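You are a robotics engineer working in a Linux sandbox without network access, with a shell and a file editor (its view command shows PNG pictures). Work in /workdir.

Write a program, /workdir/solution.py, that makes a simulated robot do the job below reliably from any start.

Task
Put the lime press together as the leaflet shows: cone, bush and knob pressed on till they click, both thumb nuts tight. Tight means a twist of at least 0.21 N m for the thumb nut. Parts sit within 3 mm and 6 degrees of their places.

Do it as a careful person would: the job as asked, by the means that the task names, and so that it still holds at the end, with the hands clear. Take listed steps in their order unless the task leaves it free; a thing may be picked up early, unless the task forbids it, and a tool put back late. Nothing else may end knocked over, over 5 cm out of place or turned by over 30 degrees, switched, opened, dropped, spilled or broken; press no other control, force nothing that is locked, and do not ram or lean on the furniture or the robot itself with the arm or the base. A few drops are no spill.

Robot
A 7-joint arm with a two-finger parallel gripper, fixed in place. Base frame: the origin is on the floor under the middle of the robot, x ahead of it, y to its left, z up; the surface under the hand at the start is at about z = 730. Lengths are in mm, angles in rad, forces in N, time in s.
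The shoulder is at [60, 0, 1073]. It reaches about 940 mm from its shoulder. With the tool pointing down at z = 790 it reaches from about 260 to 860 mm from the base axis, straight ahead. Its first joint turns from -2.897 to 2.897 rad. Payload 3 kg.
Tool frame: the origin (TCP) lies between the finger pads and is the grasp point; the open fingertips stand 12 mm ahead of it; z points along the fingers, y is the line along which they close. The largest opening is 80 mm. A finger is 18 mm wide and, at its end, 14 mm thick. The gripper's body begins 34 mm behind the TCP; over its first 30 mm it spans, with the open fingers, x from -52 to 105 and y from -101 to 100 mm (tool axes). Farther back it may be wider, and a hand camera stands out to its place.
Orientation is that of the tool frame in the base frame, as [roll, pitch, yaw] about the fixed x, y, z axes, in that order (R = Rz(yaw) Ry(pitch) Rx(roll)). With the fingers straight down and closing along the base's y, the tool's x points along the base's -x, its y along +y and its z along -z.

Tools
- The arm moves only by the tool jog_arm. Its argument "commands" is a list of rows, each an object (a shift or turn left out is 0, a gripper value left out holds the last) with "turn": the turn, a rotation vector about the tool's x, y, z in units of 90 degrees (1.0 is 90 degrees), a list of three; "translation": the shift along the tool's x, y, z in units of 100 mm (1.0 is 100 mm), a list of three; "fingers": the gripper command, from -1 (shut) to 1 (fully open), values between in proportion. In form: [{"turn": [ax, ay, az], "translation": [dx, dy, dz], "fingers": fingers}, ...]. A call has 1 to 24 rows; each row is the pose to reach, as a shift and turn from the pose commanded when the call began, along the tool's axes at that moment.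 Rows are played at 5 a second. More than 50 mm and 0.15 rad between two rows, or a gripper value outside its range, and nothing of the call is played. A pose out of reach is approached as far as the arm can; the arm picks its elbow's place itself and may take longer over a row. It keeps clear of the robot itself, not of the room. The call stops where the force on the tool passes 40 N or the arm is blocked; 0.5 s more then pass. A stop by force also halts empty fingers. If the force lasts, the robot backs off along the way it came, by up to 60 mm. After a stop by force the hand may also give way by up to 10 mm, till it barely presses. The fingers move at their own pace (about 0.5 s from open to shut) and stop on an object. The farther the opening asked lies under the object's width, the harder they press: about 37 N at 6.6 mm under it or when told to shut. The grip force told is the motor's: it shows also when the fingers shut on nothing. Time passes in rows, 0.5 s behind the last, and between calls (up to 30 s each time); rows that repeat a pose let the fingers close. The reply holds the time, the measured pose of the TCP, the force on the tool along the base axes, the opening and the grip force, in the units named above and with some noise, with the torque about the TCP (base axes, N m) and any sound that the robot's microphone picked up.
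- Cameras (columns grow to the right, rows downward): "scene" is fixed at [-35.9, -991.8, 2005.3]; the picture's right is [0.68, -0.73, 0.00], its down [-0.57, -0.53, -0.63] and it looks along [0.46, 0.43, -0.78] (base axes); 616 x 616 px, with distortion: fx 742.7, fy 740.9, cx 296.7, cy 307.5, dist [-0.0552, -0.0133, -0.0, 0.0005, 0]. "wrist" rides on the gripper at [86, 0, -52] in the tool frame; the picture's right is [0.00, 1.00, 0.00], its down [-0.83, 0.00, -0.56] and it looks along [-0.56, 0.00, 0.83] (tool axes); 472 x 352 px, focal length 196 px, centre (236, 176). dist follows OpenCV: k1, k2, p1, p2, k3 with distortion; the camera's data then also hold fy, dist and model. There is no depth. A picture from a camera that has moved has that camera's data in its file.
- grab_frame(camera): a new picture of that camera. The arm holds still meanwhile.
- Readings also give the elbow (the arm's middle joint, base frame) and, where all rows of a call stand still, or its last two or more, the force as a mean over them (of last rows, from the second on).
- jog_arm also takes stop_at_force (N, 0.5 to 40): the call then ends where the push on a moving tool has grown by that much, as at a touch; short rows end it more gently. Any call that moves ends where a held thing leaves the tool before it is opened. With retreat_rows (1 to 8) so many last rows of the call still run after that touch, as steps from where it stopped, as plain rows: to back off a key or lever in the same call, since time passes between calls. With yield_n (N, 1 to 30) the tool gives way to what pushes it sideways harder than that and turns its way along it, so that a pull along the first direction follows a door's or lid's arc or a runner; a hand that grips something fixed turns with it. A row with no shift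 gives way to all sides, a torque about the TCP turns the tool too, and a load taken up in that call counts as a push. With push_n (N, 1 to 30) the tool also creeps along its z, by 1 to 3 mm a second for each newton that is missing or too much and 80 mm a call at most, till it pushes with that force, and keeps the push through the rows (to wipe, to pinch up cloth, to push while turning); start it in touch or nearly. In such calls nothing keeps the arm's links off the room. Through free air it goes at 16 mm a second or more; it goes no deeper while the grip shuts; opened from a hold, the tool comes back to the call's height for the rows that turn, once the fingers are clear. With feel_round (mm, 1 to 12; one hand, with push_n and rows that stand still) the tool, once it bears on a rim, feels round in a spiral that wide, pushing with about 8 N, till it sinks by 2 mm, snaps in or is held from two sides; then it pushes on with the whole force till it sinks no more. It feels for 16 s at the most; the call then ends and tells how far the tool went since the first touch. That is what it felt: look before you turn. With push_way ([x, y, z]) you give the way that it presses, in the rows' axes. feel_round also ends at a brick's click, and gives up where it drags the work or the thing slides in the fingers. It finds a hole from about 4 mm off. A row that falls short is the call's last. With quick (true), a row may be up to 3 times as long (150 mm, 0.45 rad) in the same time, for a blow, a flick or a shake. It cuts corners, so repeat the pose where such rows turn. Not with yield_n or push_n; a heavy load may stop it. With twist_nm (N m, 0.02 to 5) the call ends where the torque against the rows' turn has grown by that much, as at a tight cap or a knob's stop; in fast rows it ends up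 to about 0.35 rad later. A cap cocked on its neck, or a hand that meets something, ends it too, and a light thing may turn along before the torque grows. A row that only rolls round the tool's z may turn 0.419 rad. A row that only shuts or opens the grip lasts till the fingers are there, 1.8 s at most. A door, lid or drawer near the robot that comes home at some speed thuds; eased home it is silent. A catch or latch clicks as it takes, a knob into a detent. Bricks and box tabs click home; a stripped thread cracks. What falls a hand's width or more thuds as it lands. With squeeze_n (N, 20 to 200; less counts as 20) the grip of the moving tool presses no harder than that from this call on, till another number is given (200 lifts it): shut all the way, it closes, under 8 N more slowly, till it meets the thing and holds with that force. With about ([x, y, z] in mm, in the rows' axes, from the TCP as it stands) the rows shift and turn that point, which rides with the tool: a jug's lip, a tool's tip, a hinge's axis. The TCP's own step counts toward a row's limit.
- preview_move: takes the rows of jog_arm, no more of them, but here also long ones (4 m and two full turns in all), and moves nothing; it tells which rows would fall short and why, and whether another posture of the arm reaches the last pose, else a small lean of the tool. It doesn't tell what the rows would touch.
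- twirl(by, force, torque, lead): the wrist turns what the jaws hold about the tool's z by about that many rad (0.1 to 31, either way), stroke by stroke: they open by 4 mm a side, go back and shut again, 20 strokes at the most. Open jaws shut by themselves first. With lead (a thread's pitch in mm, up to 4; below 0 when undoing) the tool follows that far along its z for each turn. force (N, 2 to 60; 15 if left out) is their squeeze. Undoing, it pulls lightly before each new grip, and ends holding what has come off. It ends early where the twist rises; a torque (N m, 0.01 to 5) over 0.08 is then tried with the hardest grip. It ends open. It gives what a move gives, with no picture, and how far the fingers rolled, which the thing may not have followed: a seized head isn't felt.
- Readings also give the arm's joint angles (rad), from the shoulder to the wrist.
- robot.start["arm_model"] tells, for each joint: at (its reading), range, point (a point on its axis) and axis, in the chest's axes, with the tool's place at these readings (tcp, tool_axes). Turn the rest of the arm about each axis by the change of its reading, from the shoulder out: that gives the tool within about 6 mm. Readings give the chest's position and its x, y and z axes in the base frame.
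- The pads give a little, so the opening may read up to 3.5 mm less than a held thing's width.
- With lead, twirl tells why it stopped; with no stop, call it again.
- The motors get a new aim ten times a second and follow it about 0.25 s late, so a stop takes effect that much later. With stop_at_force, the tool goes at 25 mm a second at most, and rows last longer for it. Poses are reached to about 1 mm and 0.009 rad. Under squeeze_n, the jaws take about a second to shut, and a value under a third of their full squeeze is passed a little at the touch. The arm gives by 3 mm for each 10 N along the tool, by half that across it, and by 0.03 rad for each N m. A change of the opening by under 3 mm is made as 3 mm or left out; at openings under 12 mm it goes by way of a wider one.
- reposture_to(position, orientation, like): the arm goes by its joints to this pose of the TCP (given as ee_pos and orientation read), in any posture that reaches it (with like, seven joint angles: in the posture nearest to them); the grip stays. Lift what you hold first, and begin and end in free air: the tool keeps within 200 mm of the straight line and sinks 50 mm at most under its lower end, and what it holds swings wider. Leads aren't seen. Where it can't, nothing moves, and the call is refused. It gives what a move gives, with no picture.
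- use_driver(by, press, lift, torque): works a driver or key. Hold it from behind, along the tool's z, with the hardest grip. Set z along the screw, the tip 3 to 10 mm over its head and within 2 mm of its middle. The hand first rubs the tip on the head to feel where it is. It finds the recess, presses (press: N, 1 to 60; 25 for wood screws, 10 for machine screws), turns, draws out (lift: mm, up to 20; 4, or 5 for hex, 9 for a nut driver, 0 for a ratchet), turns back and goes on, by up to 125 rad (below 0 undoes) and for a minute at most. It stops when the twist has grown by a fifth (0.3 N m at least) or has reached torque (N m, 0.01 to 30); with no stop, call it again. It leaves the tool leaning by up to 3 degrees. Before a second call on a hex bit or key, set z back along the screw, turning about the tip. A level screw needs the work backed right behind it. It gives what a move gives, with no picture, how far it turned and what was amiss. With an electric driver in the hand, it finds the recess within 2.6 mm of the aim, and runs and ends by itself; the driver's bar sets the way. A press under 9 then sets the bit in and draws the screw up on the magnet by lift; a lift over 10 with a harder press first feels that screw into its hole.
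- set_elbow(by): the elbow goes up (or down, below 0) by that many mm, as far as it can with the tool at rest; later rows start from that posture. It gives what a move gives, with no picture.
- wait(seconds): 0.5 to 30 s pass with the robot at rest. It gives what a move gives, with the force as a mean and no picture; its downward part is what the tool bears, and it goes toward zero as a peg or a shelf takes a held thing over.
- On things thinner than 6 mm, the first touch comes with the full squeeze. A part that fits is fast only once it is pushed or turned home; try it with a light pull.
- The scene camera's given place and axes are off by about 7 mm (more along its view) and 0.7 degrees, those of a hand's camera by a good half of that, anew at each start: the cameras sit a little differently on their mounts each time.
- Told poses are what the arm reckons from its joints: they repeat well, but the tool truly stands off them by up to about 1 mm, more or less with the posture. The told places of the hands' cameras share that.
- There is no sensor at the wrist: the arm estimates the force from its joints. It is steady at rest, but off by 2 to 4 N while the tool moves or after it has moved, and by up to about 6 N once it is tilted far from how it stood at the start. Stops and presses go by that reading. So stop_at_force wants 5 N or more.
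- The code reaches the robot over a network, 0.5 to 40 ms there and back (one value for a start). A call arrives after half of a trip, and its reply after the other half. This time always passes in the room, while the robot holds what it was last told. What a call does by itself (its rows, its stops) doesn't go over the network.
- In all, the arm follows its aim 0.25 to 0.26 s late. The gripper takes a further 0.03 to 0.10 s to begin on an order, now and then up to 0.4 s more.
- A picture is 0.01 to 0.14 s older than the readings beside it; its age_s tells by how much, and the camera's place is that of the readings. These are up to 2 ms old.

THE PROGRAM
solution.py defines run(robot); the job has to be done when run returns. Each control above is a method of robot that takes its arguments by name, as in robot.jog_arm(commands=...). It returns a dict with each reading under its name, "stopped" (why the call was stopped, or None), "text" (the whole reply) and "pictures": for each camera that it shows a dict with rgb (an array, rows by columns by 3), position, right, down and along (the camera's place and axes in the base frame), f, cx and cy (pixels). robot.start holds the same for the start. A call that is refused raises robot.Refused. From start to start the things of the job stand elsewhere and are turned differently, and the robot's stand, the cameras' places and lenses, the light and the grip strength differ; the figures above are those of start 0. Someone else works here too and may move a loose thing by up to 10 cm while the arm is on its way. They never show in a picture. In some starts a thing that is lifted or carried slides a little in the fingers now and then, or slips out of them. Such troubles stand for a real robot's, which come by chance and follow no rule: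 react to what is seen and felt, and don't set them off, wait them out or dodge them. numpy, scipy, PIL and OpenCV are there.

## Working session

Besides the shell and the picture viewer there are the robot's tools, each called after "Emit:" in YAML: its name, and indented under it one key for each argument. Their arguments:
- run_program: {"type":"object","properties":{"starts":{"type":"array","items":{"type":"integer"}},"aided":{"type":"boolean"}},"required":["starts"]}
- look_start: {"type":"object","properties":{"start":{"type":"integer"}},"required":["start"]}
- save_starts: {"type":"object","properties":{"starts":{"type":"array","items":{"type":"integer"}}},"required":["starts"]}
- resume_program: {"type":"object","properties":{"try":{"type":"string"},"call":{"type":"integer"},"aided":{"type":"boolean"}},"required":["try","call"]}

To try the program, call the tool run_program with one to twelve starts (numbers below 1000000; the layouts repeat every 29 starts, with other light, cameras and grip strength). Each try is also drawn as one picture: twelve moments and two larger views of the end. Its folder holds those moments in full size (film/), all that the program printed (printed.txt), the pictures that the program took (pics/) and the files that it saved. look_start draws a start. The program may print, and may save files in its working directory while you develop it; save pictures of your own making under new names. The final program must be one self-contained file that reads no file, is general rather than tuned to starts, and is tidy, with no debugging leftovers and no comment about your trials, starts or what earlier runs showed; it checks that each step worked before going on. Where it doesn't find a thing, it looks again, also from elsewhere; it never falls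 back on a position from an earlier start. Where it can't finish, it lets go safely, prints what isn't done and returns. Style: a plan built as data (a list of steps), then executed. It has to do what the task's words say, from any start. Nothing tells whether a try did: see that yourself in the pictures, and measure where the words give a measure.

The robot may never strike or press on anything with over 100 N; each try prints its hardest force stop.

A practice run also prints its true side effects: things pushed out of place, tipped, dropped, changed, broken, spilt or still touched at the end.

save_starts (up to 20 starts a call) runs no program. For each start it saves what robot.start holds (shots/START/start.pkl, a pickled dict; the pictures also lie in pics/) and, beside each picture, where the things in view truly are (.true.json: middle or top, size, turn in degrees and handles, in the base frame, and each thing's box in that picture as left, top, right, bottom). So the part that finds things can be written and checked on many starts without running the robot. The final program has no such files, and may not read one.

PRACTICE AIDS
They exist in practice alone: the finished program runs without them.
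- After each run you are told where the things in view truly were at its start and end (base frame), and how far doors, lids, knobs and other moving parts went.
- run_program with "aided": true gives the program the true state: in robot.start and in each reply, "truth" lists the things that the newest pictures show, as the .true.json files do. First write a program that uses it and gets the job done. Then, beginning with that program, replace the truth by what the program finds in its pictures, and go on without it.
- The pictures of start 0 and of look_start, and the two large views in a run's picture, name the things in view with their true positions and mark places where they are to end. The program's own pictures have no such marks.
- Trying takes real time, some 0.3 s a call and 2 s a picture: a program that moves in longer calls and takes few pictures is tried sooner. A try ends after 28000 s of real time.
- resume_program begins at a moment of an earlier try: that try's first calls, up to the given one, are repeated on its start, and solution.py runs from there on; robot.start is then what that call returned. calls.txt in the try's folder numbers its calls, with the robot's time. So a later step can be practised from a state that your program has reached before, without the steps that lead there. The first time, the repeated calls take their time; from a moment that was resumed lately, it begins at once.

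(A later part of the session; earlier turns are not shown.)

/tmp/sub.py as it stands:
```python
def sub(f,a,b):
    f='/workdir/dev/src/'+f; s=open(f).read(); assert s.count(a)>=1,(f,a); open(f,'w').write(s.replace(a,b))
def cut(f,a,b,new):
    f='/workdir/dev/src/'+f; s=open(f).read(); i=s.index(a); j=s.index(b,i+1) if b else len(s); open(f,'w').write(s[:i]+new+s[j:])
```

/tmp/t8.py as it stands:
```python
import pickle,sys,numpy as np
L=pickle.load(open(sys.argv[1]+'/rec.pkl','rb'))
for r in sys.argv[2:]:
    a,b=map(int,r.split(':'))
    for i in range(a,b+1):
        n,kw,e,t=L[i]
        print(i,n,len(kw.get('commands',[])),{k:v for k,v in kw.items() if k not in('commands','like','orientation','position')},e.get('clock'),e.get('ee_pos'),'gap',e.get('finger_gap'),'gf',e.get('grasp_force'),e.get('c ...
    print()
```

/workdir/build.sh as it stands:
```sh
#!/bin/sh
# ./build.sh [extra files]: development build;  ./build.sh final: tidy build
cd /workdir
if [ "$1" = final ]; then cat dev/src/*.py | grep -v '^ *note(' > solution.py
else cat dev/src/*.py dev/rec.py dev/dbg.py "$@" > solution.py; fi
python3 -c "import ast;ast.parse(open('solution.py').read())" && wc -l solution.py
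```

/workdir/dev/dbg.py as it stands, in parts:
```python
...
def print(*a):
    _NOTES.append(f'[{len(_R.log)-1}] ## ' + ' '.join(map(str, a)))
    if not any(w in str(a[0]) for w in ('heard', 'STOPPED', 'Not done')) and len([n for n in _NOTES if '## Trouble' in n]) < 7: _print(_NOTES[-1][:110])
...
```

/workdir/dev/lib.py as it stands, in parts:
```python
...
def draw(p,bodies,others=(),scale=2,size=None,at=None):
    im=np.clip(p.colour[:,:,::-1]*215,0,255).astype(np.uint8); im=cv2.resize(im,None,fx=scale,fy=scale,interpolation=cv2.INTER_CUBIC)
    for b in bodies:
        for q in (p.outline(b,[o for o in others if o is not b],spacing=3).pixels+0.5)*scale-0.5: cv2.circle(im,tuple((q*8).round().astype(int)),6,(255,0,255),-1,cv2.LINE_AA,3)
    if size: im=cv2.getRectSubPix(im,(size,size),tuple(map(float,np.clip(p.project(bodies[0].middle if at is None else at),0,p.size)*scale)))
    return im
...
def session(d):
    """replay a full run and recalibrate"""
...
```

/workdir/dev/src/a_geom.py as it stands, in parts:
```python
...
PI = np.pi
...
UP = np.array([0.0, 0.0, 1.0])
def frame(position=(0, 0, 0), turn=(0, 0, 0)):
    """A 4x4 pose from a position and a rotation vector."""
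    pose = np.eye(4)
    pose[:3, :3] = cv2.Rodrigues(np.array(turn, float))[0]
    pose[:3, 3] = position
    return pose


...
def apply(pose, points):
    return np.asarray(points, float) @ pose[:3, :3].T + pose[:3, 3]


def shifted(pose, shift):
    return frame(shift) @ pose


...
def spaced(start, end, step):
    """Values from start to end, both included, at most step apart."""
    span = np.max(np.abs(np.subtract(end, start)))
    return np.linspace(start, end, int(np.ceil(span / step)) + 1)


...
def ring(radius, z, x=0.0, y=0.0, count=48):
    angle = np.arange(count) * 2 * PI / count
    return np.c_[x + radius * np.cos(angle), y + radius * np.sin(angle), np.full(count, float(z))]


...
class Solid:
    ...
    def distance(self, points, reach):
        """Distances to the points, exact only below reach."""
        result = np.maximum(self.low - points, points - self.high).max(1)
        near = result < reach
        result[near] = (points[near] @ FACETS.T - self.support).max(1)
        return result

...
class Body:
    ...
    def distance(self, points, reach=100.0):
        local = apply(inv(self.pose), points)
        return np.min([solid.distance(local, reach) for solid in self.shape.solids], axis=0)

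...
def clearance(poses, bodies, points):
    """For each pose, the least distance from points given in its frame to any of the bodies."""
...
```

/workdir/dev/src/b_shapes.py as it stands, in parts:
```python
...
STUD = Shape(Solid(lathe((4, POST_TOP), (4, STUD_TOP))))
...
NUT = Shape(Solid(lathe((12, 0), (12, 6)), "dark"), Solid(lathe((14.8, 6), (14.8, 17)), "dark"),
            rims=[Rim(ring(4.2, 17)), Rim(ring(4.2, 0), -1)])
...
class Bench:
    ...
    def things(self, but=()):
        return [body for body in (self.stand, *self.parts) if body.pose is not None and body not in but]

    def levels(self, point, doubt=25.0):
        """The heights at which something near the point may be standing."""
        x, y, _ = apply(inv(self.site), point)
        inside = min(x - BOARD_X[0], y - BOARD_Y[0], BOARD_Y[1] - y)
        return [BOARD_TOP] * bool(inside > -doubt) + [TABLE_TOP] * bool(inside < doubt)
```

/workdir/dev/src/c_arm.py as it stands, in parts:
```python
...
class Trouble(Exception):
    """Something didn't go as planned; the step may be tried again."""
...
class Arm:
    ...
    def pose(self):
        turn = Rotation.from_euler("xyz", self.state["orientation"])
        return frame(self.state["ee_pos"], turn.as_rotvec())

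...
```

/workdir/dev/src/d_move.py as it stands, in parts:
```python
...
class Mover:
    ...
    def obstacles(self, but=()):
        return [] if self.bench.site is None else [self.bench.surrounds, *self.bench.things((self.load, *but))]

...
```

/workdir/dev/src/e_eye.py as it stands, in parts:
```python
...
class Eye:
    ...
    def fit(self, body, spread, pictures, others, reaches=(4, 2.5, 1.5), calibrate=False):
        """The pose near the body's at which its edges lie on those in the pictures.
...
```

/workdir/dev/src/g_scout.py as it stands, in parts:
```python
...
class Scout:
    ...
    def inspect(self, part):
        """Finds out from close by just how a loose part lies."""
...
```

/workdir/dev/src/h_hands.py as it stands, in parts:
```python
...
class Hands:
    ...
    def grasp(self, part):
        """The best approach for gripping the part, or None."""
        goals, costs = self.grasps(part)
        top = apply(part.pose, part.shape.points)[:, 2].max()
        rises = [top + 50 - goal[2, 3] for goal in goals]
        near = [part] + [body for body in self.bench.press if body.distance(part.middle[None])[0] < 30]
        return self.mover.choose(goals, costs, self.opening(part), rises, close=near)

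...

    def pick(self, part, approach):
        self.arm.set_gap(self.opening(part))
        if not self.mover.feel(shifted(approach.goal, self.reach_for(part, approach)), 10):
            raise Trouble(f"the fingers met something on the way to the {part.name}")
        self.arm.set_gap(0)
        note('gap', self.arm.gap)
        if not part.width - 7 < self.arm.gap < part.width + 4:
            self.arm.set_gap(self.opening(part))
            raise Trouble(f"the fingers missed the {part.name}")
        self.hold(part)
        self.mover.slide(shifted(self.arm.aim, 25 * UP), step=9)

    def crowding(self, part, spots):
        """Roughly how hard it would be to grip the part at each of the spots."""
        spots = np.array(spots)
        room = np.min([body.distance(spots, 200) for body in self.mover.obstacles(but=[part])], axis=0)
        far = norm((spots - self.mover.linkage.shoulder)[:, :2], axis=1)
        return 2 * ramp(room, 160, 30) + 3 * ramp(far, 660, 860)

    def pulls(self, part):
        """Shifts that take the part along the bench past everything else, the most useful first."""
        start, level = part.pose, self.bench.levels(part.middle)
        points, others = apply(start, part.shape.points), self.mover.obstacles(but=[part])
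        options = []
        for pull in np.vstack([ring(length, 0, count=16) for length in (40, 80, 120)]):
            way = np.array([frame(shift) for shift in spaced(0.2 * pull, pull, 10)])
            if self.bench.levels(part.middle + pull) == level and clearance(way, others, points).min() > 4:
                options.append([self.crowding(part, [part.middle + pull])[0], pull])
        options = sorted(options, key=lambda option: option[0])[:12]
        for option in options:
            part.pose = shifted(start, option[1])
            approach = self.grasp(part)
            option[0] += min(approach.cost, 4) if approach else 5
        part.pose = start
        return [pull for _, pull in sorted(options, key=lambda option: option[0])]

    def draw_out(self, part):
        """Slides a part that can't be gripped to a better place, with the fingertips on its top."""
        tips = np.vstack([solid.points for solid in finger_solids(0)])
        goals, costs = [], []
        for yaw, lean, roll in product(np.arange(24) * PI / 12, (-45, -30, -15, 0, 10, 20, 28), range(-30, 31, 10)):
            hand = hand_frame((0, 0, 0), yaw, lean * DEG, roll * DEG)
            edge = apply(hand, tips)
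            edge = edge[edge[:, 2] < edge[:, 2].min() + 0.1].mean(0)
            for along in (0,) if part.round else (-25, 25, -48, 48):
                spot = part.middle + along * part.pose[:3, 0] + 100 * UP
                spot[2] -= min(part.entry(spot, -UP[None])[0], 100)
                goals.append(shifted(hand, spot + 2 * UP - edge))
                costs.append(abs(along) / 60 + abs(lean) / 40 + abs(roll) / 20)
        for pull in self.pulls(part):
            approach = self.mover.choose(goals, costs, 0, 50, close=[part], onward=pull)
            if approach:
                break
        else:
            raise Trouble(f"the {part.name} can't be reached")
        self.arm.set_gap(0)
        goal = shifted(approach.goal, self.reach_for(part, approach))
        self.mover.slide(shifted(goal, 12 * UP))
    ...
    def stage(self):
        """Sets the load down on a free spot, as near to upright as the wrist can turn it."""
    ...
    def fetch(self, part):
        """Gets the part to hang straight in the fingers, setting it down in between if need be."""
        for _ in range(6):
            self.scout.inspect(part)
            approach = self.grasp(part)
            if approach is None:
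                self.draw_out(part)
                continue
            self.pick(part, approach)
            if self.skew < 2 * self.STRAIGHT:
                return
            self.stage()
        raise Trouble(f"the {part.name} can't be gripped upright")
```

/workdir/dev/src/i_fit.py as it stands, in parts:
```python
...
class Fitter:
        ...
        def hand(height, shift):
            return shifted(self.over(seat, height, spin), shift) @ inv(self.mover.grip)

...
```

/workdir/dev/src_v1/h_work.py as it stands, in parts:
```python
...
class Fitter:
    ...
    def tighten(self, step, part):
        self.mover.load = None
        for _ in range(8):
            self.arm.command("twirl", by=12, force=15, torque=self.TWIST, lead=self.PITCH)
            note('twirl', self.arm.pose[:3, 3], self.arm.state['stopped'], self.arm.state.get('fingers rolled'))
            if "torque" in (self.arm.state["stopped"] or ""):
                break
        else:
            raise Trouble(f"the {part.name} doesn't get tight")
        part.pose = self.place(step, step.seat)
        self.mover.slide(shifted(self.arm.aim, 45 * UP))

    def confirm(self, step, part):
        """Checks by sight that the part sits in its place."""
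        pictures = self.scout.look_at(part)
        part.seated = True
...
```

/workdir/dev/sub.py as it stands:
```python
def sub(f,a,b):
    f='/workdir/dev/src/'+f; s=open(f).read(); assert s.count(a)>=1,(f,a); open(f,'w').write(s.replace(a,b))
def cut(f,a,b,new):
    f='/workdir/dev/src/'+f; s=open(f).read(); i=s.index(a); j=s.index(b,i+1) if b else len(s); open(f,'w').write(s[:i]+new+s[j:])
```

```bash
cd /workdir; python3 - <<'E'
exec(open('dev/sub.py').read())
cut('h_hands.py','    def pulls(self','    def draw_out(self','''    def pulls(self, part):
        """Shifts that take the part along the bench past everything else, the best first, and if that frees it."""
        start, level = part.pose, self.bench.levels(part.middle)
        points, others = apply(start, part.shape.points), self.mover.obstacles(but=[part])
        options = []
        for pull in np.vstack([ring(length, 0, count=16) for length in (40, 80, 120)]):
            way = np.array([frame(shift) for shift in spaced(0.2 * pull, pull, 10)])
            if self.bench.levels(part.middle + pull) == level and clearance(way, others, points).min() > 4:
                options.append([self.crowding(part, [part.middle + pull])[0], pull])
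        options, frees = sorted(options, key=lambda option: option[0])[:12], False
        for option in options:
            part.pose = shifted(start, option[1])
            approach = self.grasp(part)
            option[0] += min(approach.cost, 4) if approach else 5
            frees = frees or approach is not None
        part.pose = start
        return [pull for _, pull in sorted(options, key=lambda option: option[0])], frees

    def make_room(self, part):
        """Moves the nearest loose neighbour of the part away; tells whether there was one to move."""
        others = self.bench.things(but=[part, *self.bench.press])
        gaps = {other: part.distance(apply(other.pose, other.shape.points)).min() for other in others}
        for other in sorted(others, key=gaps.get):
            if gaps[other] < 90 and self.grasp(other):
                self.scout.inspect(other)
                self.pick(other, self.grasp(other))
                self.stage()
                return True
        return False

''')
sub('h_hands.py','''    def draw_out(self, part):
        """Slides a part that can't be gripped to a better place, with the fingertips on its top."""
''','''    def draw_out(self, part, pulls):
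        """Slides the part by the first of the pulls that the arm can make, with the fingertips on its top."""
''')
sub('h_hands.py','for pull in self.pulls(part):','for pull in pulls:')
sub('h_hands.py','''    def pick(self, part, approach):
''','''    def pick(self, part, approach):
        if approach is None:
            raise Trouble(f"the {part.name} can't be reached")
''')
cut('h_hands.py','        for _ in range(6):\n            self.scout.inspect','        raise Trouble(f"the {part.name} can\'t be gripped upright")','''        for _ in range(8):
            self.scout.inspect(part)
            approach = self.grasp(part)
            if approach is None:
                pulls, frees = self.pulls(part)
                if frees or not self.make_room(part):
                    self.draw_out(part, pulls)
                continue
            self.pick(part, approach)
            if self.skew < 2 * self.STRAIGHT:
                return
            self.stage()
''')
E
./build.sh
```

```text
1628 solution.py
```

Emit:
run_program:
  starts: [20,2,0,7,23,25]
  aided: true

```text
start 20: the program ran to its end; ended at 1310 s after 552 calls; force stops 0; side effects: none; picture: runs/027_start20/film.png
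truly, at the start (base frame, mm): steel juice cup middle [403.0, 796.0, 772.0], turned 173.0 degrees; pip sieve middle [534.0, 385.0, 754.0], turned -110.0 degrees; plunger middle [462.0, 693.0, 804.0], turned -30.0 degrees; cross bar middle [843.0, 362.0, 748.0], turned -45.0 degrees; ribbed cone middle [302.0, 668.0, 760.0], turned 49.0 degrees; guide bush middle [797.0, 250.0, 752.0], turned 13.0 degrees; thumb nut middle [819.0, 184.0, 750.0], turned -20.0 degrees; thumb nut middle [771.0, 310.0, 750.0], turned 143.0 degrees; push knob middle [680.0, 227.0, 757.0], turned -125.0 degrees
truly, at the end (base frame, mm): steel juice cup middle [624.0, 483.0, 786.0], turned 111.0 degrees; pip sieve middle [625.0, 483.0, 820.0], turned -126.0 degrees; plunger middle [624.0, 483.0, 884.0], turned -46.0 degrees; cross bar middle [623.0, 483.0, 898.0], turned -46.0 degrees; guide bush middle [623.0, 483.0, 905.0], turned 118.0 degrees; thumb nut middle [670.0, 434.0, 912.0], turned 38.0 degrees; thumb nut middle [576.0, 532.0, 912.0], turned 126.0 degrees; push knob middle [624.0, 483.0, 952.0], turned -111.0 degrees
[376] ## Trouble: the thumb nut isn't where it was
[491] ## Trouble: the thumb nut isn't tight
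[552] ## The lime press is put together.

start 2: the program ran to its end; ended at 1365 s after 551 calls; force stops 1, the hardest at 40 N; side effects: none; picture: runs/027_start2/film.png
truly, at the start (base frame, mm): steel juice cup middle [844.0, 380.0, 772.0], turned -162.0 degrees; pip sieve middle [691.0, 423.0, 754.0], turned -32.0 degrees; plunger middle [826.0, 92.0, 804.0], turned -6.0 degrees; cross bar middle [799.0, -281.0, 748.0], turned 72.0 degrees; ribbed cone middle [650.0, 239.0, 760.0], turned -141.0 degrees; guide bush middle [594.0, -206.0, 752.0], turned -111.0 degrees; thumb nut middle [689.0, -133.0, 750.0], turned -101.0 degrees; thumb nut middle [860.0, -72.0, 750.0], turned 80.0 degrees; push knob middle [644.0, -339.0, 757.0], turned 158.0 degrees; press stand middle [732.0, 50.0, 829.0], turned -90.0 degrees; white board middle [712.0, 50.0, 742.0], turned -90.0 degrees
truly, at the end (base frame, mm): steel juice cup middle [733.0, 49.0, 786.0], turned 108.0 degrees; pip sieve middle [732.0, 49.0, 820.0], turned -19.0 degrees; plunger middle [733.0, 50.0, 884.0], turned -5.0 degrees; cross bar middle [732.0, 50.0, 898.0], turned 90.0 degrees; guide bush middle [732.0, 50.0, 905.0], turned -45.0 degrees; thumb nut middle [732.0, -18.0, 912.0], turned -128.0 degrees; thumb nut middle [732.0, 118.0, 912.0], turned 25.0 degrees; push knob middle [733.0, 50.0, 952.0], turned -131.0 degrees
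[407] ## Trouble: a move ended early: stopped in row 19: the force on the tool passed its limit at 40 N (the r
[483] ## Trouble: the knob slipped out of the fingers
[551] ## The lime press is put together.

start 0: the program ran to its end; ended at 552 s after 346 calls; force stops 0; side effects: none; picture: runs/027_start0/film.png
truly, at the start (base frame, mm): steel juice cup middle [790.0, 101.0, 772.0], turned -76.0 degrees; pip sieve middle [501.0, -40.0, 754.0], turned -179.0 degrees; plunger middle [785.0, -29.0, 804.0], turned 93.0 degrees; cross bar middle [723.0, -309.0, 748.0], turned 86.0 degrees; ribbed cone middle [569.0, 231.0, 760.0], turned 178.0 degrees; guide bush middle [428.0, -171.0, 740.0], turned -152.0 degrees; thumb nut middle [549.0, -474.0, 750.0], turned -176.0 degrees; thumb nut middle [682.0, -506.0, 750.0], turned -124.0 degrees; push knob middle [518.0, -400.0, 757.0], turned -106.0 degrees
truly, at the end (base frame, mm): steel juice cup middle [681.0, -99.0, 786.0], turned -136.0 degrees; pip sieve middle [681.0, -99.0, 820.0], turned 76.0 degrees; plunger middle [682.0, -100.0, 884.0], turned 92.0 degrees; cross bar middle [681.0, -100.0, 898.0], turned 90.0 degrees; guide bush middle [428.0, -171.0, 740.0], turned -152.0 degrees; thumb nut middle [549.0, -474.0, 750.0], turned -176.0 degrees; thumb nut middle [682.0, -506.0, 750.0], turned -124.0 degrees; push knob middle [518.0, -400.0, 757.0], turned -106.0 degrees
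[198] ## Trouble: the fingers met something on the way to the bush
[218] ## Trouble: the fingers met something on the way to the bush
[237] ## Trouble: the fingers met something on the way to the bush
[257] ## Trouble: the fingers met something on the way to the bush
[277] ## Trouble: the fingers met something on the way to the bush
[296] ## Trouble: the fingers met something on the way to the bush

start 7: the program ran to its end; ended at 964 s after 459 calls; force stops 0; side effects: none; picture: runs/027_start7/film.png
truly, at the start (base frame, mm): steel juice cup middle [727.0, 340.0, 772.0], turned 57.0 degrees; pip sieve middle [596.0, 271.0, 754.0], turned -7.0 degrees; plunger middle [694.0, 138.0, 804.0], turned -151.0 degrees; cross bar middle [752.0, -290.0, 748.0], turned -90.0 degrees; ribbed cone middle [523.0, 179.0, 760.0], turned -167.0 degrees; guide bush middle [464.0, -89.0, 744.0], turned 87.0 degrees; thumb nut middle [522.0, 40.0, 750.0], turned -174.0 degrees; thumb nut middle [690.0, -297.0, 750.0], turned -117.0 degrees; push knob middle [596.0, -435.0, 757.0], turned 51.0 degrees
truly, at the end (base frame, mm): steel juice cup middle [683.0, -50.0, 786.0], turned 27.0 degrees; pip sieve middle [683.0, -50.0, 820.0], turned -37.0 degrees; plunger middle [682.0, -49.0, 884.0], turned -165.0 degrees; cross bar middle [682.0, -49.0, 898.0], turned -90.0 degrees; guide bush middle [682.0, -49.0, 905.0], turned -120.0 degrees; thumb nut middle [681.0, 18.0, 912.0], turned 172.0 degrees; thumb nut middle [682.0, -118.0, 912.0], turned -131.0 degrees; push knob middle [682.0, -49.0, 952.0], turned 86.0 degrees
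[364] ## Trouble: the thumb nut doesn't go into its place
[459] ## The lime press is put together.

start 23: the program ran to its end; ended at 1000 s after 492 calls; force stops 0; side effects: none; picture: runs/027_start23/film.png
truly, at the start (base frame, mm): steel juice cup middle [363.0, 826.0, 772.0], turned -128.0 degrees; pip sieve middle [271.0, 639.0, 754.0], turned -79.0 degrees; plunger middle [336.0, 712.0, 804.0], turned -24.0 degrees; cross bar middle [684.0, 352.0, 748.0], turned -177.0 degrees; ribbed cone middle [399.0, 454.0, 760.0], turned -42.0 degrees; guide bush middle [642.0, 188.0, 752.0], turned 10.0 degrees; thumb nut middle [433.0, 359.0, 750.0], turned -68.0 degrees; thumb nut middle [754.0, 263.0, 750.0], turned -52.0 degrees; push knob middle [411.0, 225.0, 745.0], turned 112.0 degrees
truly, at the end (base frame, mm): steel juice cup middle [553.0, 483.0, 786.0], turned -158.0 degrees; pip sieve middle [553.0, 484.0, 820.0], turned -95.0 degrees; plunger middle [554.0, 483.0, 884.0], turned -54.0 degrees; cross bar middle [553.0, 483.0, 898.0], turned 135.0 degrees; guide bush middle [553.0, 483.0, 905.0], turned -34.0 degrees; thumb nut middle [601.0, 434.0, 912.0], turned -110.0 degrees; thumb nut middle [505.0, 530.0, 912.0], turned -71.0 degrees; push knob middle [554.0, 483.0, 952.0], turned -121.0 degrees
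[343] ## Trouble: the thumb nut doesn't go into its place
[492] ## The lime press is put together.

start 25: the program ran to its end; ended at 821 s after 479 calls; force stops 0; side effects: none; picture: runs/027_start25/film.png
truly, at the start (base frame, mm): steel juice cup middle [765.0, 327.0, 772.0], turned 156.0 degrees; pip sieve middle [562.0, 88.0, 754.0], turned -29.0 degrees; plunger middle [786.0, 151.0, 804.0], turned 71.0 degrees; cross bar middle [768.0, -376.0, 748.0], turned -156.0 degrees; ribbed cone middle [661.0, 332.0, 760.0], turned 79.0 degrees; guide bush middle [513.0, -176.0, 744.0], turned 87.0 degrees; thumb nut middle [520.0, -91.0, 742.0], turned -95.0 degrees; thumb nut middle [849.0, -195.0, 750.0], turned 67.0 degrees; push knob middle [574.0, -384.0, 757.0], turned -15.0 degrees; press stand middle [732.0, -50.0, 829.0], turned -90.0 degrees; white board middle [712.0, -50.0, 742.0], turned -90.0 degrees
truly, at the end (base frame, mm): steel juice cup middle [732.0, -51.0, 786.0], turned 141.0 degrees; pip sieve middle [731.0, -51.0, 820.0], turned -44.0 degrees; plunger middle [732.0, -50.0, 884.0], turned 56.0 degrees; cross bar middle [732.0, -50.0, 898.0], turned -90.0 degrees; guide bush middle [732.0, -50.0, 905.0], turned -149.0 degrees; thumb nut middle [520.0, -91.0, 742.0], turned -95.0 degrees; thumb nut middle [849.0, -195.0, 750.0], turned 67.0 degrees; push knob middle [574.0, -384.0, 757.0], turned -15.0 degrees
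[210] ## Trouble: the robot refused reposture_to: it found no way there; nothing moved
[212] ## Trouble: the robot refused reposture_to: it found no way there; nothing moved
[214] ## Trouble: the robot refused reposture_to: it found no way there; nothing moved
[216] ## Trouble: the robot refused reposture_to: it found no way there; nothing moved
[237] ## Trouble: the fingers met something on the way to the bush
[262] ## Trouble: the fingers met something on the way to the bush
```

```bash
cd /workdir; cat > nt.sh <<'E'
#!/bin/sh
# nt.sh RUN a b : notes between calls a and b
awk -v a=$2 -v b=$3 '{n=substr($1,2)+0; if($1!~/^\[/ || (n>=a && n<=b)) print}' runs/$1/notes.txt | cut -c1-${4:-200}
E
chmod +x nt.sh; ./nt.sh 027_start0 185 222; python3 /tmp/t8.py runs/027_start0 193:199; echo; ./nt.sh 027_start25 200 480
```

```text
[188] sits cross bar [0.67 0.67] [-0.57  0.75  0.  ] [-0.59  0.59  0.14] [681.8 -99.3 898.1] t1 (true [681.0, -100.0, 898.0] t0)
[192] inspect bush 0.76 [ 428.4 -170.1  741.4] t180 (true [428.0, -171.0, 740.0] t180)
[196] hover 0.81 [-0.25  1.23  0.  ] cost 14.35 lean 56
[198] ## Trouble: the fingers met something on the way to the bush
[208] stock 0.68 0.7 [-0.6   0.13]
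[212] inspect bush 0.67 [ 428.5 -170.6  741.2] t180 (true [428.0, -171.0, 740.0] t180)
[216] hover 0.81 [-0.27  1.29  0.  ] cost 14.34 lean 56
[218] ## Trouble: the fingers met something on the way to the bush
cpu 127 pics 103 calls 347
193 jog_arm 1 {} 298.4 [449.7, -178.4, 841.8] gap 43.7 gf 0.1 [-1.2, -0.4, -1.8]  
194 reposture_to 0 {} 303.2 [428.0, -166.9, 831.7] gap 43.7 gf 0.1 [0.0, -0.5, -0.4]  
195 jog_arm 1 {} 304.0 [428.5, -167.0, 802.0] gap 43.7 gf 0.0 [0.4, -0.9, 0.6]  
196 grab_frame 0 {'camera': 'wrist'} None None gap None gf None None  
197 jog_arm 1 {} 304.7 [428.2, -165.5, 802.2] gap 43.7 gf 0.0 [0.6, -1.5, 0.6]  
198 jog_arm 15 {'stop_at_force': 10} 308.6 [428.2, -165.4, 747.9] gap 43.7 gf 0.0 [0.6, -1.1, 1.0]  stopped in row 15: the force on the tool changed b
199 jog_arm 1 {} 309.3 [428.2, -165.4, 748.0] gap 43.7 gf 0.2 [0.2, -1.3, 1.8]  


[200] inspect bush 0.64 [ 512.6 -176.2  743.6] t91 (true [513.0, -176.0, 744.0] t90)
[203] hover 0.84 [-1.12 -0.6   1.11] cost 4.27 lean 21
[206] gap 26.6
[209] stage [582.86 156.88 762.4 ] cost 2.52 tilt 12
[210] ## Trouble: the robot refused reposture_to: it found no way there; nothing moved
[212] stage [582.78 156.77 763.16] cost 2.55 tilt 12
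[212] ## Trouble: the robot refused reposture_to: it found no way there; nothing moved
[214] stage [582.63 155.99 763.  ] cost 1.94 tilt 8
[214] ## Trouble: the robot refused reposture_to: it found no way there; nothing moved
[216] stage [582.7  156.17 762.66] cost 1.96 tilt 8
[216] ## Trouble: the robot refused reposture_to: it found no way there; nothing moved
[220] inspect bush 0.0 [ 513.1 -176.8  918.8] t91 (true [528.0, -191.0, 1016.0] t69)
[220] find bush 0.12 [840.9  79.7 752.6] t0 (true [528.0, -191.0, 1016.0] t69)
[222] ##   [222] heard thud in jog_arm
[228] find bush 0.69 [ 503.5 -187.8  742.3] t61 (true [504.0, -187.0, 742.0] t62)
[232] inspect bush 0.56 [ 504.6 -188.   742.4] t49 (true [504.0, -187.0, 742.0] t62)
[235] hover 0.58 [-0.67  1.16 -0.46] cost 0.16 lean 49
[237] ## Trouble: the fingers met something on the way to the bush
[239] grip [0.09 0.35 0.17 0.18] [-15.59  -0.5   11.1  -69.36] [-22.85  -0.27  42.3   -8.17]
[239] stage [565.59 160.17 787.62] cost 0.64 tilt 0
[253] stock 0.64 0.64 [ 0.41 -0.44]
[253] find bush 0.63 [ 503.3 -187.2  742.9] t62 (true [504.0, -187.0, 742.0] t62)
[257] inspect bush 0.63 [ 503.6 -187.5  742.6] t59 (true [504.0, -187.0, 742.0] t62)
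[260] hover 0.9 [ 0.29 -0.13 -0.35] cost 1.35 lean 56
[262] ## Trouble: the fingers met something on the way to the bush
[272] stock 0.64 0.63 [ 0.27 -0.23]
[276] inspect bush 0.63 [ 503.7 -187.6  742.3] t59 (true [504.0, -187.0, 742.0] t62)
[279] hover 0.9 [ 0.31  0.02 -0.2 ] cost 1.35 lean 56
[281] ## Trouble: the fingers met something on the way to the bush
[291] stock 0.62 0.61 [0.19 0.03]
[295] inspect bush 0.57 [ 505.  -188.3  742.3] t48 (true [504.0, -187.0, 742.0] t62)
[298] hover 0.54 [-0.83  0.99 -0.11] cost 0.16 lean 48
[301] gap 26.7
[302] grip [0.34 0.65 0.51 0.49] [-0.03  0.   23.35  0.17] [ 1.75 -0.51 23.36 12.78]
[304] stage [579.15 157.84 765.77] cost 0.65 tilt 0
[314] inspect bush 0.91 [581.7 159.5 752.7] t0 (true [582.0, 160.0, 752.0] t0)
[317] hover 0.87 [-0.5   0.44  0.  ] cost 0.07 lean 0
[320] gap 27.3
[325] line up 90 drop 0 cost 0.69
[326] mate 0.71 [0.2  0.01]
[329] insert [-0.06 -0.36] short by 0.8 [-0.1, 0.3, 3.0]
[336] sits bush [0.47 0.49] [-0.26 -0.17  0.  ] [-0.4   0.11  0.63] [731.5 -50.4 906.1] t1 (true [732.0, -50.0, 906.0] t0)
[338] hover 0.58 [-0.38  0.95  0.  ] cost 0.42 lean 0
[345] ##   [345] heard snap in jog_arm
[345] pressed 927.6 [-8.5, -0.3, 27.3] True
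[351] sits bush [0.62 0.52] [-0.24  0.11  0.  ] [-0.36 -0.01  0.6 ] [731.5 -50.2 905.1] t2 (true [732.0, -50.0, 905.0] t0)
[351] after True
[356] inspect thumb nut 0.5 [ 848.8 -195.5  750.6] t0 (true [849.0, -195.0, 750.0] t0)
[358] ## Trouble: there is no free way for the arm
[367] stock 0.6 0.62 [ 0.57 -0.78]
[371] inspect thumb nut 0.46 [ 848.7 -195.6  750.7] t0 (true [849.0, -195.0, 750.0] t0)
[373] ## Trouble: there is no free way for the arm
[382] stock 0.64 0.64 [ 0.27 -0.63]
[387] inspect thumb nut 0.45 [ 848.7 -195.4  750.3] t0 (true [849.0, -195.0, 750.0] t0)
[389] ## Trouble: there is no free way for the arm
[398] stock 0.62 0.61 [ 0.24 -0.09]
[402] inspect thumb nut 0.44 [ 848.6 -195.5  750.4] t0 (true [849.0, -195.0, 750.0] t0)
[404] ## Trouble: there is no free way for the arm
[413] stock 0.61 0.63 [ 0.46 -0.81]
[417] inspect thumb nut 0.48 [ 848.7 -195.4  750.4] t0 (true [849.0, -195.0, 750.0] t0)
[419] ## Trouble: there is no free way for the arm
[428] stock 0.64 0.63 [ 0.02 -0.41]
[433] inspect thumb nut 0.44 [ 848.8 -195.4  750.6] t0 (true [849.0, -195.0, 750.0] t0)
[435] ## Trouble: there is no free way for the arm
[444] stock 0.63 0.63 [ 0.11 -0.02]
[448] inspect thumb nut 0.46 [ 848.8 -195.7  750.7] t0 (true [849.0, -195.0, 750.0] t0)
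[450] ## Trouble: there is no free way for the arm
[459] stock 0.62 0.63 [ 0.48 -0.66]
[463] inspect thumb nut 0.45 [ 848.8 -195.4  750. ] t0 (true [849.0, -195.0, 750.0] t0)
[465] ## Trouble: there is no free way for the arm
[474] stock 0.63 0.63 [ 0.21 -0.59]
[475] ## Not done: place the thumb nut
[475] ## Not done: tighten the thumb nut
[475] ## Not done: place the thumb nut
[475] ## Not done: tighten the thumb nut
[475] ## Not done: place the knob
[475] ## Not done: press the knob
cpu 242 pics 146 calls 476
```

```bash
cd /workdir; ./nt.sh 027_start7 300 400; echo; ./nt.sh 027_start23 270 400; echo; ./nt.sh 027_start20 360 520;  echo; ./nt.sh 027_start2 300 500
```

```text
[300] twirl [ 681.9 -117.5  919.1] None 12.008 [1.8, -0.8, 0.0]
[301] twirl [ 681.7 -117.5  917.7] None 12.008 [1.1, -1.7, -0.9]
[302] twirl [ 681.5 -117.4  917.4] the twist at the wrist rose to the torque asked for 1.902 [1.6, -0.9, 0.6]
[308] sits thumb nut [0.48 0.63] [-0.1   0.56  0.  ] [-0.17  0.29  1.56] [ 681.1 -117.4  914.1] t2 (true [682.0, -118.0, 912.0] t0)
[313] inspect thumb nut 0.69 [521.7  40.6 750.7] t0 (true [522.0, 40.0, 750.0] t0)
[316] hover 0.63 [0.35 0.43 0.  ] cost 0.08 lean 0
[319] gap 29.2
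[324] line up 0 drop 0 cost 2.19
[325] mate 0.66 [0.91 0.19]
[327] insert [0.95 0.15] short by 7.4 [0.9, -1.4, 1.9]
[329] mate 0.65 [0.62 0.23]
[331] insert [0.64 0.19] short by 7.1 [1.0, -1.4, -0.4]
[333] mate 0.7 [1.08 0.36]
[335] insert [0.12 0.35] short by 6.3 [0.8, -1.3, 1.6]
[337] mate 0.75 [-0.37  0.09]
[339] insert [0.61 0.04] short by 5.8 [1.9, -0.8, 0.7]
[341] grip [0.54 0.5  0.56 0.51 0.05] [ 0.78  1.02 13.15  0.11] [-6.91  1.12 17.03  0.8 ]
[341] mate 0.64 [0.4  0.22]
[343] insert [0.42 1.22] short by 3.7 [-0.1, -0.9, 6.4]
[345] mate 0.73 [0.12 0.15]
[347] insert [ 0.12 -0.87] short by 3.5 [-0.7, -1.2, 4.9]
[349] mate 0.82 [0.02 0.17]
[351] insert [-1.17  1.36] short by 3.3 [0.8, -0.8, 5.7]
[353] mate 0.79 [-0.39  0.05]
[355] insert [ 0.79 -1.17] short by 3.6 [0.6, -1.6, 4.9]
[357] mate 0.76 [-0.47  0.15]
[359] insert [-1.7  -1.06] short by 3.6 [-1.2, -1.7, 5.6]
[361] mate 0.85 [-0.1   0.09]
[363] insert [1.1  1.25] short by 3.5 [-0.4, -1.5, 1.6]
[364] ## Trouble: the thumb nut doesn't go into its place
[366] stage [643.66 189.9  759.61] cost 0.51 tilt 0
[382] stock 0.61 0.67 [-1.07  0.32]
[386] inspect thumb nut 0.6 [639.2 190.  751.4] t0 (true [640.0, 189.0, 750.0] t0)
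[389] hover 0.46 [-0.33 -0.45  0.  ] cost 0.07 lean 0
[392] gap 28.5
[393] grip [0.42 0.34 0.39 0.03 0.03] [ 0.44  0.   14.02 -0.11] [ 0.43  0.83 13.44 -0.11]
[396] line up -90 drop 0 cost 2.15
[397] track [0.34 0.33] [-0.41 -0.94] 0.59 rough [-0.57 -3.15] [681.98 -49.93]
[397] mate 0.81 [0.06 0.1 ]
[399] insert [0.05 0.1 ] short by 2.1 [2.7, -0.6, 1.1]
cpu 151 pics 125 calls 460

[272] track [0.74 0.73] [-0.35  1.24] -0.58 rough [-0.86  1.05] [551.71 482.79]
[272] sits thumb nut [0.63 0.64] [ 0.38 -0.23  0.  ] [ 0.39 -0.16 -0.04] [599.8 434.2 919.5] t1 (true [601.0, 435.0, 920.0] t0)
[274] hover 0.6 [0.05 1.01 0.  ] cost 0.21 lean 0
[279] twirl [600.7 434.  922.8] None 12.008 [0.2, -0.4, 0.4]
[280] twirl [600.3 434.  919.9] None 12.008 [-1.4, -1.2, -0.8]
[281] twirl [600.2 433.1 918.1] None 12.008 [-0.8, -2.0, -1.0]
[282] twirl [600.3 432.5 917.8] the twist at the wrist rose to the torque asked for 2.182 [-0.8, -0.5, 1.6]
[288] track [0.71 0.71] [-0.67 -1.45] 0.07 rough [-0.51 -1.58] [552.25 481.28]
[288] sits thumb nut [0.58 0.61] [0.2  0.02 0.  ] [ 0.04 -0.1   0.68] [600.1 432.8 913.2] t1 (true [601.0, 433.0, 912.0] t0)
[292] inspect thumb nut 0.79 [752.8 263.  751.3] t0 (true [754.0, 263.0, 750.0] t0)
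[295] hover 0.63 [0.14 0.4  0.  ] cost 0.08 lean 0
[298] gap 29.2
[299] grip [0.44 0.35 0.39 0.39 0.03] [-0.51 -0.   14.47 -0.11] [ 0.29  0.71 13.85 -0.11]
[303] line up -15 drop 0 cost 2.16
[304] mate 0.94 [-0.11  0.13]
[306] insert [-0.09  0.09] short by 6.2 [-1.8, -0.3, 0.7]
[308] grip [0.44 0.54 0.6  0.6  0.03] [ 0.7   0.75 13.59 -0.11] [-8.2   0.64 18.66  2.08]
[308] mate 0.96 [-0.78 -0.34]
[310] insert [-0.78 -0.41] short by 2.8 [-3.2, -3.7, 5.1]
[312] mate 0.86 [-0.07  0.04]
[314] insert [-0.93 -0.47] short by 2.7 [0.4, -0.8, 4.6]
[316] mate 0.87 [-0.5  -0.12]
[318] insert [0.37 0.33] short by 2.8 [-1.5, -3.1, 6.9]
[320] mate 0.79 [-0.14  0.2 ]
[322] insert [-0.62  1.06] short by 2.7 [-0.5, -0.3, 4.3]
[324] mate 0.85 [-0.31  0.05]
[326] insert [ 0.18 -0.84] short by 2.5 [-2.8, -3.0, 3.6]
[328] mate 0.83 [-0.06  0.29]
[330] insert [-1.7   0.77] short by 2.8 [-1.5, -2.4, 7.0]
[332] mate 0.85 [-0.26  0.06]
[334] insert [ 1.39 -0.43] short by 2.7 [-1.5, -1.8, 0.1]
[336] mate 0.82 [0.23 0.26]
[338] insert [-0.21 -1.37] short by 2.8 [-1.0, -1.6, 2.2]
[340] mate 0.76 [-0.13  0.12]
[342] insert [0.31 1.77] short by 3.0 [-0.5, -2.2, 2.8]
[343] ## Trouble: the thumb nut doesn't go into its place
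[345] stage [334.1  602.62 760.9 ] cost 0.51 tilt 0
[358] stock 0.7 0.7 [-0.04 -0.46]
[362] inspect thumb nut 0.78 [332.2 601.1 751. ] t0 (true [333.0, 602.0, 750.0] t0)
[365] hover 0.67 [-0.69 -0.02  0.  ] cost 0.07 lean 0
[368] gap 29.2
[373] line up 90 drop 0 cost 2.14
[374] mate 0.88 [-0.05  0.09]
[376] insert [-0.06  0.07] short by 7.5 [-0.8, 0.0, 1.0]
[378] mate 0.67 [-0.83  1.02]
[380] insert [-0.87  1.06] short by 7.4 [-0.1, -3.2, 2.1]
[382] mate 0.68 [-0.88  1.  ]
[384] insert [-0.21  0.33] short by 7.6 [0.1, -1.0, 1.0]
[386] mate 0.68 [-0.87  0.89]
[388] insert [-1.62  1.63] short by 7.4 [-1.2, -1.3, 1.9]
[390] mate 0.95 [ 0.52 -0.39]
[392] insert [-0.19 -1.15] short by 1.7 [0.7, 1.0, 1.9]
[398] sits thumb nut [0.72 0.74] [0.04 0.34 0.  ] [0.29 0.33 0.62] [504.5 529.7 920.1] t2 (true [505.0, 530.0, 920.0] t0)
[400] hover 0.72 [ 0.05 -0.99  0.  ] cost 0.21 lean 0
cpu 136 pics 131 calls 493

[360] ##   [360] heard snap in jog_arm
[360] pressed 927.4 [-6.7, -2.1, 18.9] True
[366] sits bush [0.53 0.56] [ 0.41 -0.42  0.  ] [ 0.74 -0.78  1.83] [625.1 481.4 906.3] t1 (true [624.0, 482.0, 905.0] t0)
[366] after True
[373] inspect thumb nut 0.66 [819.4 183.4 751.3] t0 (true [819.0, 184.0, 750.0] t0)
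[376] hover 0.02 [-1.22 -0.81  0.  ] cost 0.08 lean 0
[376] ## Trouble: the thumb nut isn't where it was
[386] stock 0.66 0.68 [-0.62  0.23]
[386] find thumb nut 0.74 [824.  239.4 750.9] t0 (true [824.0, 240.0, 750.0] t0)
[391] inspect thumb nut 0.75 [824.7 239.5 750.5] t0 (true [824.0, 240.0, 750.0] t0)
[396] hover 0.52 [-1.5  0.9  0. ] cost 2.17 lean 7
[399] gap 28.7
[402] stage [580.59 311.31 756.65] cost 2.01 tilt 4
[412] inspect thumb nut 0.71 [580.7 310.9 751. ] t0 (true [580.0, 312.0, 750.0] t0)
[415] hover 0.71 [ 0.28 -0.01  0.  ] cost 0.08 lean 0
[418] gap 28.7
[423] line up 90 drop 0 cost 2.17
[424] mate 0.75 [-0.1   0.06]
[426] insert [-0.11  0.04] short by 2.2 [-0.6, -1.6, 1.9]
[432] sits thumb nut [0.62 0.66] [ 0.42 -0.41  0.  ] [ 0.25 -0.52  0.73] [671.9 433.7 920.2] t1 (true [672.0, 434.0, 920.0] t0)
[434] hover 0.67 [ 1.49 -1.48  0.  ] cost 0.21 lean 0
[439] twirl [671.3 433.8 923.3] None 12.008 [0.1, -0.6, 1.2]
[440] twirl [671.7 433.9 921.5] None 12.008 [-2.2, -0.4, -0.4]
[441] twirl [671.8 433.9 919.5] None 12.008 [-2.5, -0.3, -0.4]
[442] twirl [672.  432.8 919.3] the twist at the wrist rose to the torque asked for 2.251 [-1.6, -0.5, 0.4]
[448] sits thumb nut [0.65 0.67] [-0.08 -0.1   0.  ] [-0.18 -0.01  0.22] [671.8 433.6 912.7] t3 (true [672.0, 434.0, 912.0] t0)
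[454] inspect thumb nut 0.72 [385.9 545.  751. ] t0 (true [385.0, 546.0, 750.0] t0)
[457] hover 0.82 [-0.31  0.56  0.  ] cost 0.08 lean 0
[460] gap 29.0
[465] line up 90 drop 0 cost 2.15
[466] mate 0.79 [-0.09  0.23]
[468] insert [-0.1   0.24] short by 2.2 [-1.5, -0.7, 1.8]
[474] sits thumb nut [0.74 0.74] [-0.08  0.91  0.  ] [-0.01  0.9   0.26] [576.  529.7 919.8] t0 (true [575.0, 530.0, 920.0] t0)
[476] hover 0.64 [-0.62 -1.01  0.  ] cost 0.21 lean 0
[481] twirl [575.7 529.5 923.5] None 12.008 [-0.6, 0.0, -0.2]
[482] twirl [575.8 529.5 921.6] None 12.008 [-2.6, -0.9, -1.5]
[483] twirl [575.1 530.2 919.5] None 12.008 [-1.2, -1.0, -0.3]
[484] twirl [574.9 530.7 919.1] None 10.123 [-1.2, -1.0, -0.6]
[485] twirl [574.9 530.9 919. ] None 12.008 [-1.3, -0.7, 1.3]
[491] sits thumb nut [0.69 0.7 ] [-0.4   0.18  0.  ] [-0.59  0.27 -0.02] [576.  530.6 912.5] t2 (true [576.0, 531.0, 912.0] t0)
[491] ## Trouble: the thumb nut isn't tight
[500] stock 0.7 0.69 [0.07 0.  ]
[502] hover 0.45 [ 0.56 -0.83  0.  ] cost 0.25 lean 0
[507] twirl [576.  532.  921.4] the twist at the wrist rose to the torque asked for 9.268 [-1.0, -1.4, -0.9]
[513] sits thumb nut [0.67 0.69] [-0.33  0.42  0.  ] [-0.51  0.48  0.05] [576.  531.7 912.5] t3 (true [576.0, 532.0, 912.0] t0)
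[518] inspect knob 0.7 [680.5 225.8 757.3] t0 (true [680.0, 227.0, 757.0] t0)
cpu 203 pics 148 calls 553

[302] hover 0.75 [-0.44  0.06  0.  ] cost 0.08 lean 0
[305] gap 28.6
[310] line up 90 drop 0 cost 2.12
[311] mate 0.9 [-0.04 -0.13]
[313] insert [-0.07 -0.14] short by 1.8 [-2.6, 0.6, 2.0]
[319] sits thumb nut [0.58 0.67] [ 0.32 -0.08  0.  ] [ 0.05 -0.07  1.24] [732.  -18.1 920.7] t2 (true [732.0, -18.0, 920.0] t0)
[321] hover 0.69 [ 1.04 -0.93  0.  ] cost 0.2 lean 0
[326] twirl [732.  -17.9 922.8] None 12.008 [-0.7, 0.2, -2.3]
[327] twirl [731.5 -18.  921.1] None 12.008 [-0.6, 0.3, -2.0]
[328] twirl [732.1 -17.7 919.1] None 12.008 [-1.5, 0.6, -2.3]
[329] twirl [731.7 -18.5 919.4] the twist at the wrist rose to the torque asked for 2.74 [-1.2, 1.7, -0.3]
[335] sits thumb nut [0.53 0.53] [-0.01 -0.49  0.  ] [ 0.33 -0.19  0.51] [732.2 -18.2 913. ] t3 (true [732.0, -18.0, 912.0] t0)
[339] inspect thumb nut 0.53 [859.9 -72.3 751. ] t0 (true [860.0, -72.0, 750.0] t0)
[342] hover 0.4 [-0.54 -0.56  0.  ] cost 2.98 lean 36
[345] draw [-110.87  -45.92    0.  ] [ 0.65 -0.35 -5.08] [-1.0, -0.4, -1.1]
[346] pressing [-1.8, 0.1, 2.8]
[347] drawn [-0.7, 1.1, -1.7]
[354] inspect thumb nut 0.02 [ 761.4 -126.5  749.9] t180 (true [858.0, -73.0, 750.0] t0)
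[354] find thumb nut 0.41 [856.8 -74.8 752.9] t0 (true [858.0, -73.0, 750.0] t0)
[359] inspect thumb nut 0.55 [857.7 -73.5 751. ] t0 (true [858.0, -73.0, 750.0] t0)
[362] hover 0.37 [-0.64 -0.35  0.  ] cost 2.82 lean 36
[365] draw [-110.87  -45.92    0.  ] [-0.26 -0.11 -5.55] [-2.0, 1.1, -0.1]
[366] pressing [-2.2, 1.3, 1.8]
[367] drawn [-2.7, 1.8, -0.8]
[374] inspect thumb nut 0.02 [ 759.8 -127.4  750. ] t180 (true [855.0, -74.0, 750.0] t0)
[374] find thumb nut 0.45 [854.7 -75.1 752.3] t0 (true [855.0, -74.0, 750.0] t0)
[379] inspect thumb nut 0.58 [855.1 -74.2 751.2] t0 (true [855.0, -74.0, 750.0] t0)
[382] hover 0.39 [-0.5  -0.62  0.  ] cost 2.84 lean 36
[385] draw [-110.87  -45.92    0.  ] [ 0.12  0.04 -5.63] [-1.8, 0.7, -1.3]
[386] pressing [-2.1, 1.0, 0.7]
[387] drawn [-1.8, 0.7, 0.0]
[394] inspect thumb nut 0.01 [ 773.7 -126.3  736.3] t101 (true [852.0, -76.0, 750.0] t0)
[394] find thumb nut 0.6 [851.6 -77.8 752.7] t0 (true [852.0, -76.0, 750.0] t0)
[399] inspect thumb nut 0.59 [852.1 -76.6 751. ] t0 (true [852.0, -76.0, 750.0] t0)
[402] hover 0.37 [-0.49 -0.63  0.  ] cost 2.57 lean 31
[405] draw [-110.87  -45.92    0.  ] [-0.05 -0.45 -4.02] [-2.0, -0.4, -1.1]
[406] pressing [-1.4, -1.0, 1.9]
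[407] ##   [407] STOPPED jog_arm: stopped in row 19: the force on the tool passed its limit at 40 N (the readings are from after the stop); the commanded pose is now the measured one F=[-2.2, -0.2, 0.
[407] ## Trouble: a move ended early: stopped in row 19: the force on the tool passed its limit at 40 N (the readings are from after the stop); the commanded pose is now the measured one
[417] stock 0.68 0.67 [ 0.08 -0.03]
[417] find thumb nut 0.75 [ 765.4 -111.6  750.6] t0 (true [765.0, -112.0, 750.0] t0)
[423] inspect thumb nut 0.71 [ 765.1 -112.1  750.9] t0 (true [765.0, -112.0, 750.0] t0)
[426] hover 0.51 [-0.4   0.26  0.  ] cost 1.05 lean 0
[429] gap 29.1
[434] line up 90 drop 0 cost 2.17
[435] mate 0.91 [ 0.01 -0.26]
[437] insert [-0.   -0.27] short by 6.1 [-3.1, -0.4, 0.7]
[439] mate 0.9 [-0.03 -0.39]
[441] insert [ 0.01 -0.4 ] short by 6.4 [-1.4, 0.2, -1.7]
[443] mate 0.84 [-0.01 -0.35]
[445] insert [-0.01 -1.36] short by 1.8 [0.6, 0.4, -0.2]
[451] sits thumb nut [0.68 0.7 ] [0.09 0.69 0.  ] [0.26 0.52 0.74] [731.9 117.5 920.2] t1 (true [732.0, 118.0, 920.0] t0)
[453] hover 0.54 [-0.84 -0.75  0.  ] cost 0.21 lean 0
[458] twirl [731.6 117.3 923.5] None 12.008 [-1.0, -0.7, -1.8]
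[459] twirl [731.8 118.1 921.9] None 12.008 [-3.0, 1.8, -2.3]
[460] twirl [731.7 117.9 919.6] None 12.008 [-2.1, -0.1, -1.8]
[461] twirl [731.7 117.9 920.6] the twist at the wrist rose to the torque asked for 5.707 [-2.2, 0.9, -1.9]
[467] sits thumb nut [0.63 0.68] [0.12 0.32 0.  ] [0.24 0.49 0.39] [732.7 118.2 912.9] t4 (true [732.0, 118.0, 912.0] t0)
[472] inspect knob 0.79 [ 644.  -339.2  757.6] t0 (true [644.0, -339.0, 757.0] t0)
[476] hover 0.75 [ 0.08 -0.3   0.  ] cost 0.21 lean 0
[479] gap 36.7
[483] ##   [483] STOPPED reposture_to: the held thing left the tool; the commanded pose is now the measured one F=[-1.2, 11.4, 1.1] p=[735.1, -45.4, 962.1]
[483] ##   [483] heard thud in reposture_to
[483] ## Trouble: the knob slipped out of the fingers
[492] stock 0.7 0.7 [-0.08  0.28]
[492] find knob 0.83 [736.9 -75.7 757.1] t0 (true [737.0, -76.0, 757.0] t0)
[497] inspect knob 0.81 [736.7 -75.9 757.6] t0 (true [737.0, -76.0, 757.0] t0)
cpu 364 pics 146 calls 552
```

```bash
cd /workdir; python3 /tmp/t8.py runs/027_start23 373:393; cat > /tmp/t18.py <<'E'
exec(open('/workdir/dev/lib.py').read())
ims=[]
for d,ids in (('runs/027_start23',(374,378,390)),('runs/027_start7',(325,333,341))):
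    L,eye,pic,site=session(d)
    for i in ids:
        p=pic(i); g=frame((0,0,14.5),(0,PI,0))
        nut=Body(NUT,eye.fit(Body(NUT,p.hand@g),(4,1,4,0,0.02,0),[p],[],(10,6,4,2.5,1.5)))
        p.blinds.append(nut)
        stud=Body(STUD,eye.fit(Body(STUD,site@frame((0,68,0))),(2,2,0,.004,.004,0),[p],[],(6,4,2.5,1.5)))
        print(i,'grip',(inv(p.hand)@nut.pose)[:3,3],'nut',nut.pose[:3,3],'stud',apply(stud.pose,175*UP))
        im=draw(p,[stud],scale=4); p.blinds.pop(); im2=draw(p,[nut],scale=4); im=np.maximum(im,im2)
        ims.append(im[500:1300,600:1300])
cv2.imwrite('/workdir/v/a.png',np.vstack([np.hstack(ims[:3]),np.hstack(ims[3:])]))
E
python3 /tmp/t18.py
```

```text
373 jog_arm 2 {} 679.6 [503.7, 531.3, 952.9] gap 29.2 gf 28.5 [0.0, -1.5, 0.9]  
374 grab_frame 0 {'camera': 'wrist'} None None gap None gf None None  
375 jog_arm 1 {} 680.5 [501.9, 532.4, 936.1] gap 29.2 gf 29.1 [-0.5, 0.1, 1.7]  
376 jog_arm 4 {'stop_at_force': 8.0} 681.7 [502.1, 532.5, 931.8] gap 29.2 gf 29.2 [-0.8, 0.0, 1.0]  stopped in row 4: the force on the tool changed by
377 jog_arm 3 {} 682.8 [501.9, 531.9, 952.5] gap 29.2 gf 28.8 [-1.3, -2.1, -1.3]  
378 grab_frame 0 {'camera': 'wrist'} None None gap None gf None None  
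379 jog_arm 1 {} 683.7 [501.1, 532.8, 936.8] gap 29.2 gf 28.7 [-1.3, -2.7, 1.5]  
380 jog_arm 4 {'stop_at_force': 8.0} 685.1 [501.0, 532.5, 931.7] gap 29.2 gf 29.2 [-0.1, -3.2, 2.1]  stopped in row 4: the force on the tool changed by
381 jog_arm 3 {} 686.2 [500.8, 532.5, 952.5] gap 29.2 gf 29.1 [-1.4, -1.4, 3.0]  
382 grab_frame 0 {'camera': 'wrist'} None None gap None gf None None  
383 jog_arm 1 {} 687.1 [501.7, 532.8, 936.8] gap 29.2 gf 28.9 [-1.0, -1.5, 1.8]  
384 jog_arm 4 {'stop_at_force': 8.0} 688.6 [502.3, 532.6, 931.9] gap 29.2 gf 29.2 [0.1, -1.0, 1.0]  stopped in row 4: the force on the tool changed by
385 jog_arm 3 {} 689.7 [501.9, 532.6, 952.1] gap 29.2 gf 29.3 [-0.8, -2.5, -1.3]  
386 grab_frame 0 {'camera': 'wrist'} None None gap None gf None None  
387 jog_arm 1 {} 690.6 [500.5, 533.8, 936.8] gap 29.2 gf 29.9 [-0.7, -1.9, 0.5]  
388 jog_arm 4 {'stop_at_force': 8.0} 691.7 [500.3, 534.1, 931.7] gap 29.2 gf 28.8 [-1.2, -1.3, 1.9]  stopped in row 3: the force on the tool changed by
389 jog_arm 3 {} 692.9 [500.0, 533.6, 952.2] gap 29.2 gf 29.4 [-1.4, -1.3, -0.9]  
390 grab_frame 0 {'camera': 'wrist'} None None gap None gf None None  
391 jog_arm 1 {} 693.7 [502.2, 529.7, 936.5] gap 29.2 gf 29.1 [-2.0, -1.3, 1.6]  
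392 jog_arm 4 {'stop_at_force': 8.0} 695.3 [503.6, 530.5, 926.1] gap 29.2 gf 29.0 [0.7, 1.0, 1.9]  stopped in row 4: the force on the tool changed by
393 jog_arm 1 {} 696.2 [502.2, 530.3, 926.0] gap 41.4 gf 0.0 [-1.3, 0.1, 1.5]  

374 grip [-1.43  0.76 15.62] nut [501.5  532.6  937.11] stud [502.14 531.27 917.  ]
378 grip [-0.59  0.72 15.18] nut [500.03 532.64 937.34] stud [502.59 530.57 917.  ]
390 grip [-1.21  0.77 15.55] nut [498.12 534.53 936.51] stud [502.81 530.35 917.  ]
325 grip [-3.99  1.15 15.39] nut [687.    18.53 936.79] stud [681.72  18.96 917.  ]
333 grip [-5.89  1.01 16.39] nut [689.78  18.3  935.7 ] stud [682.35  19.02 917.  ]
341 grip [-7.29  1.05 17.24] nut [690.37  18.52 935.17] stud [682.63  19.22 917.  ]
```

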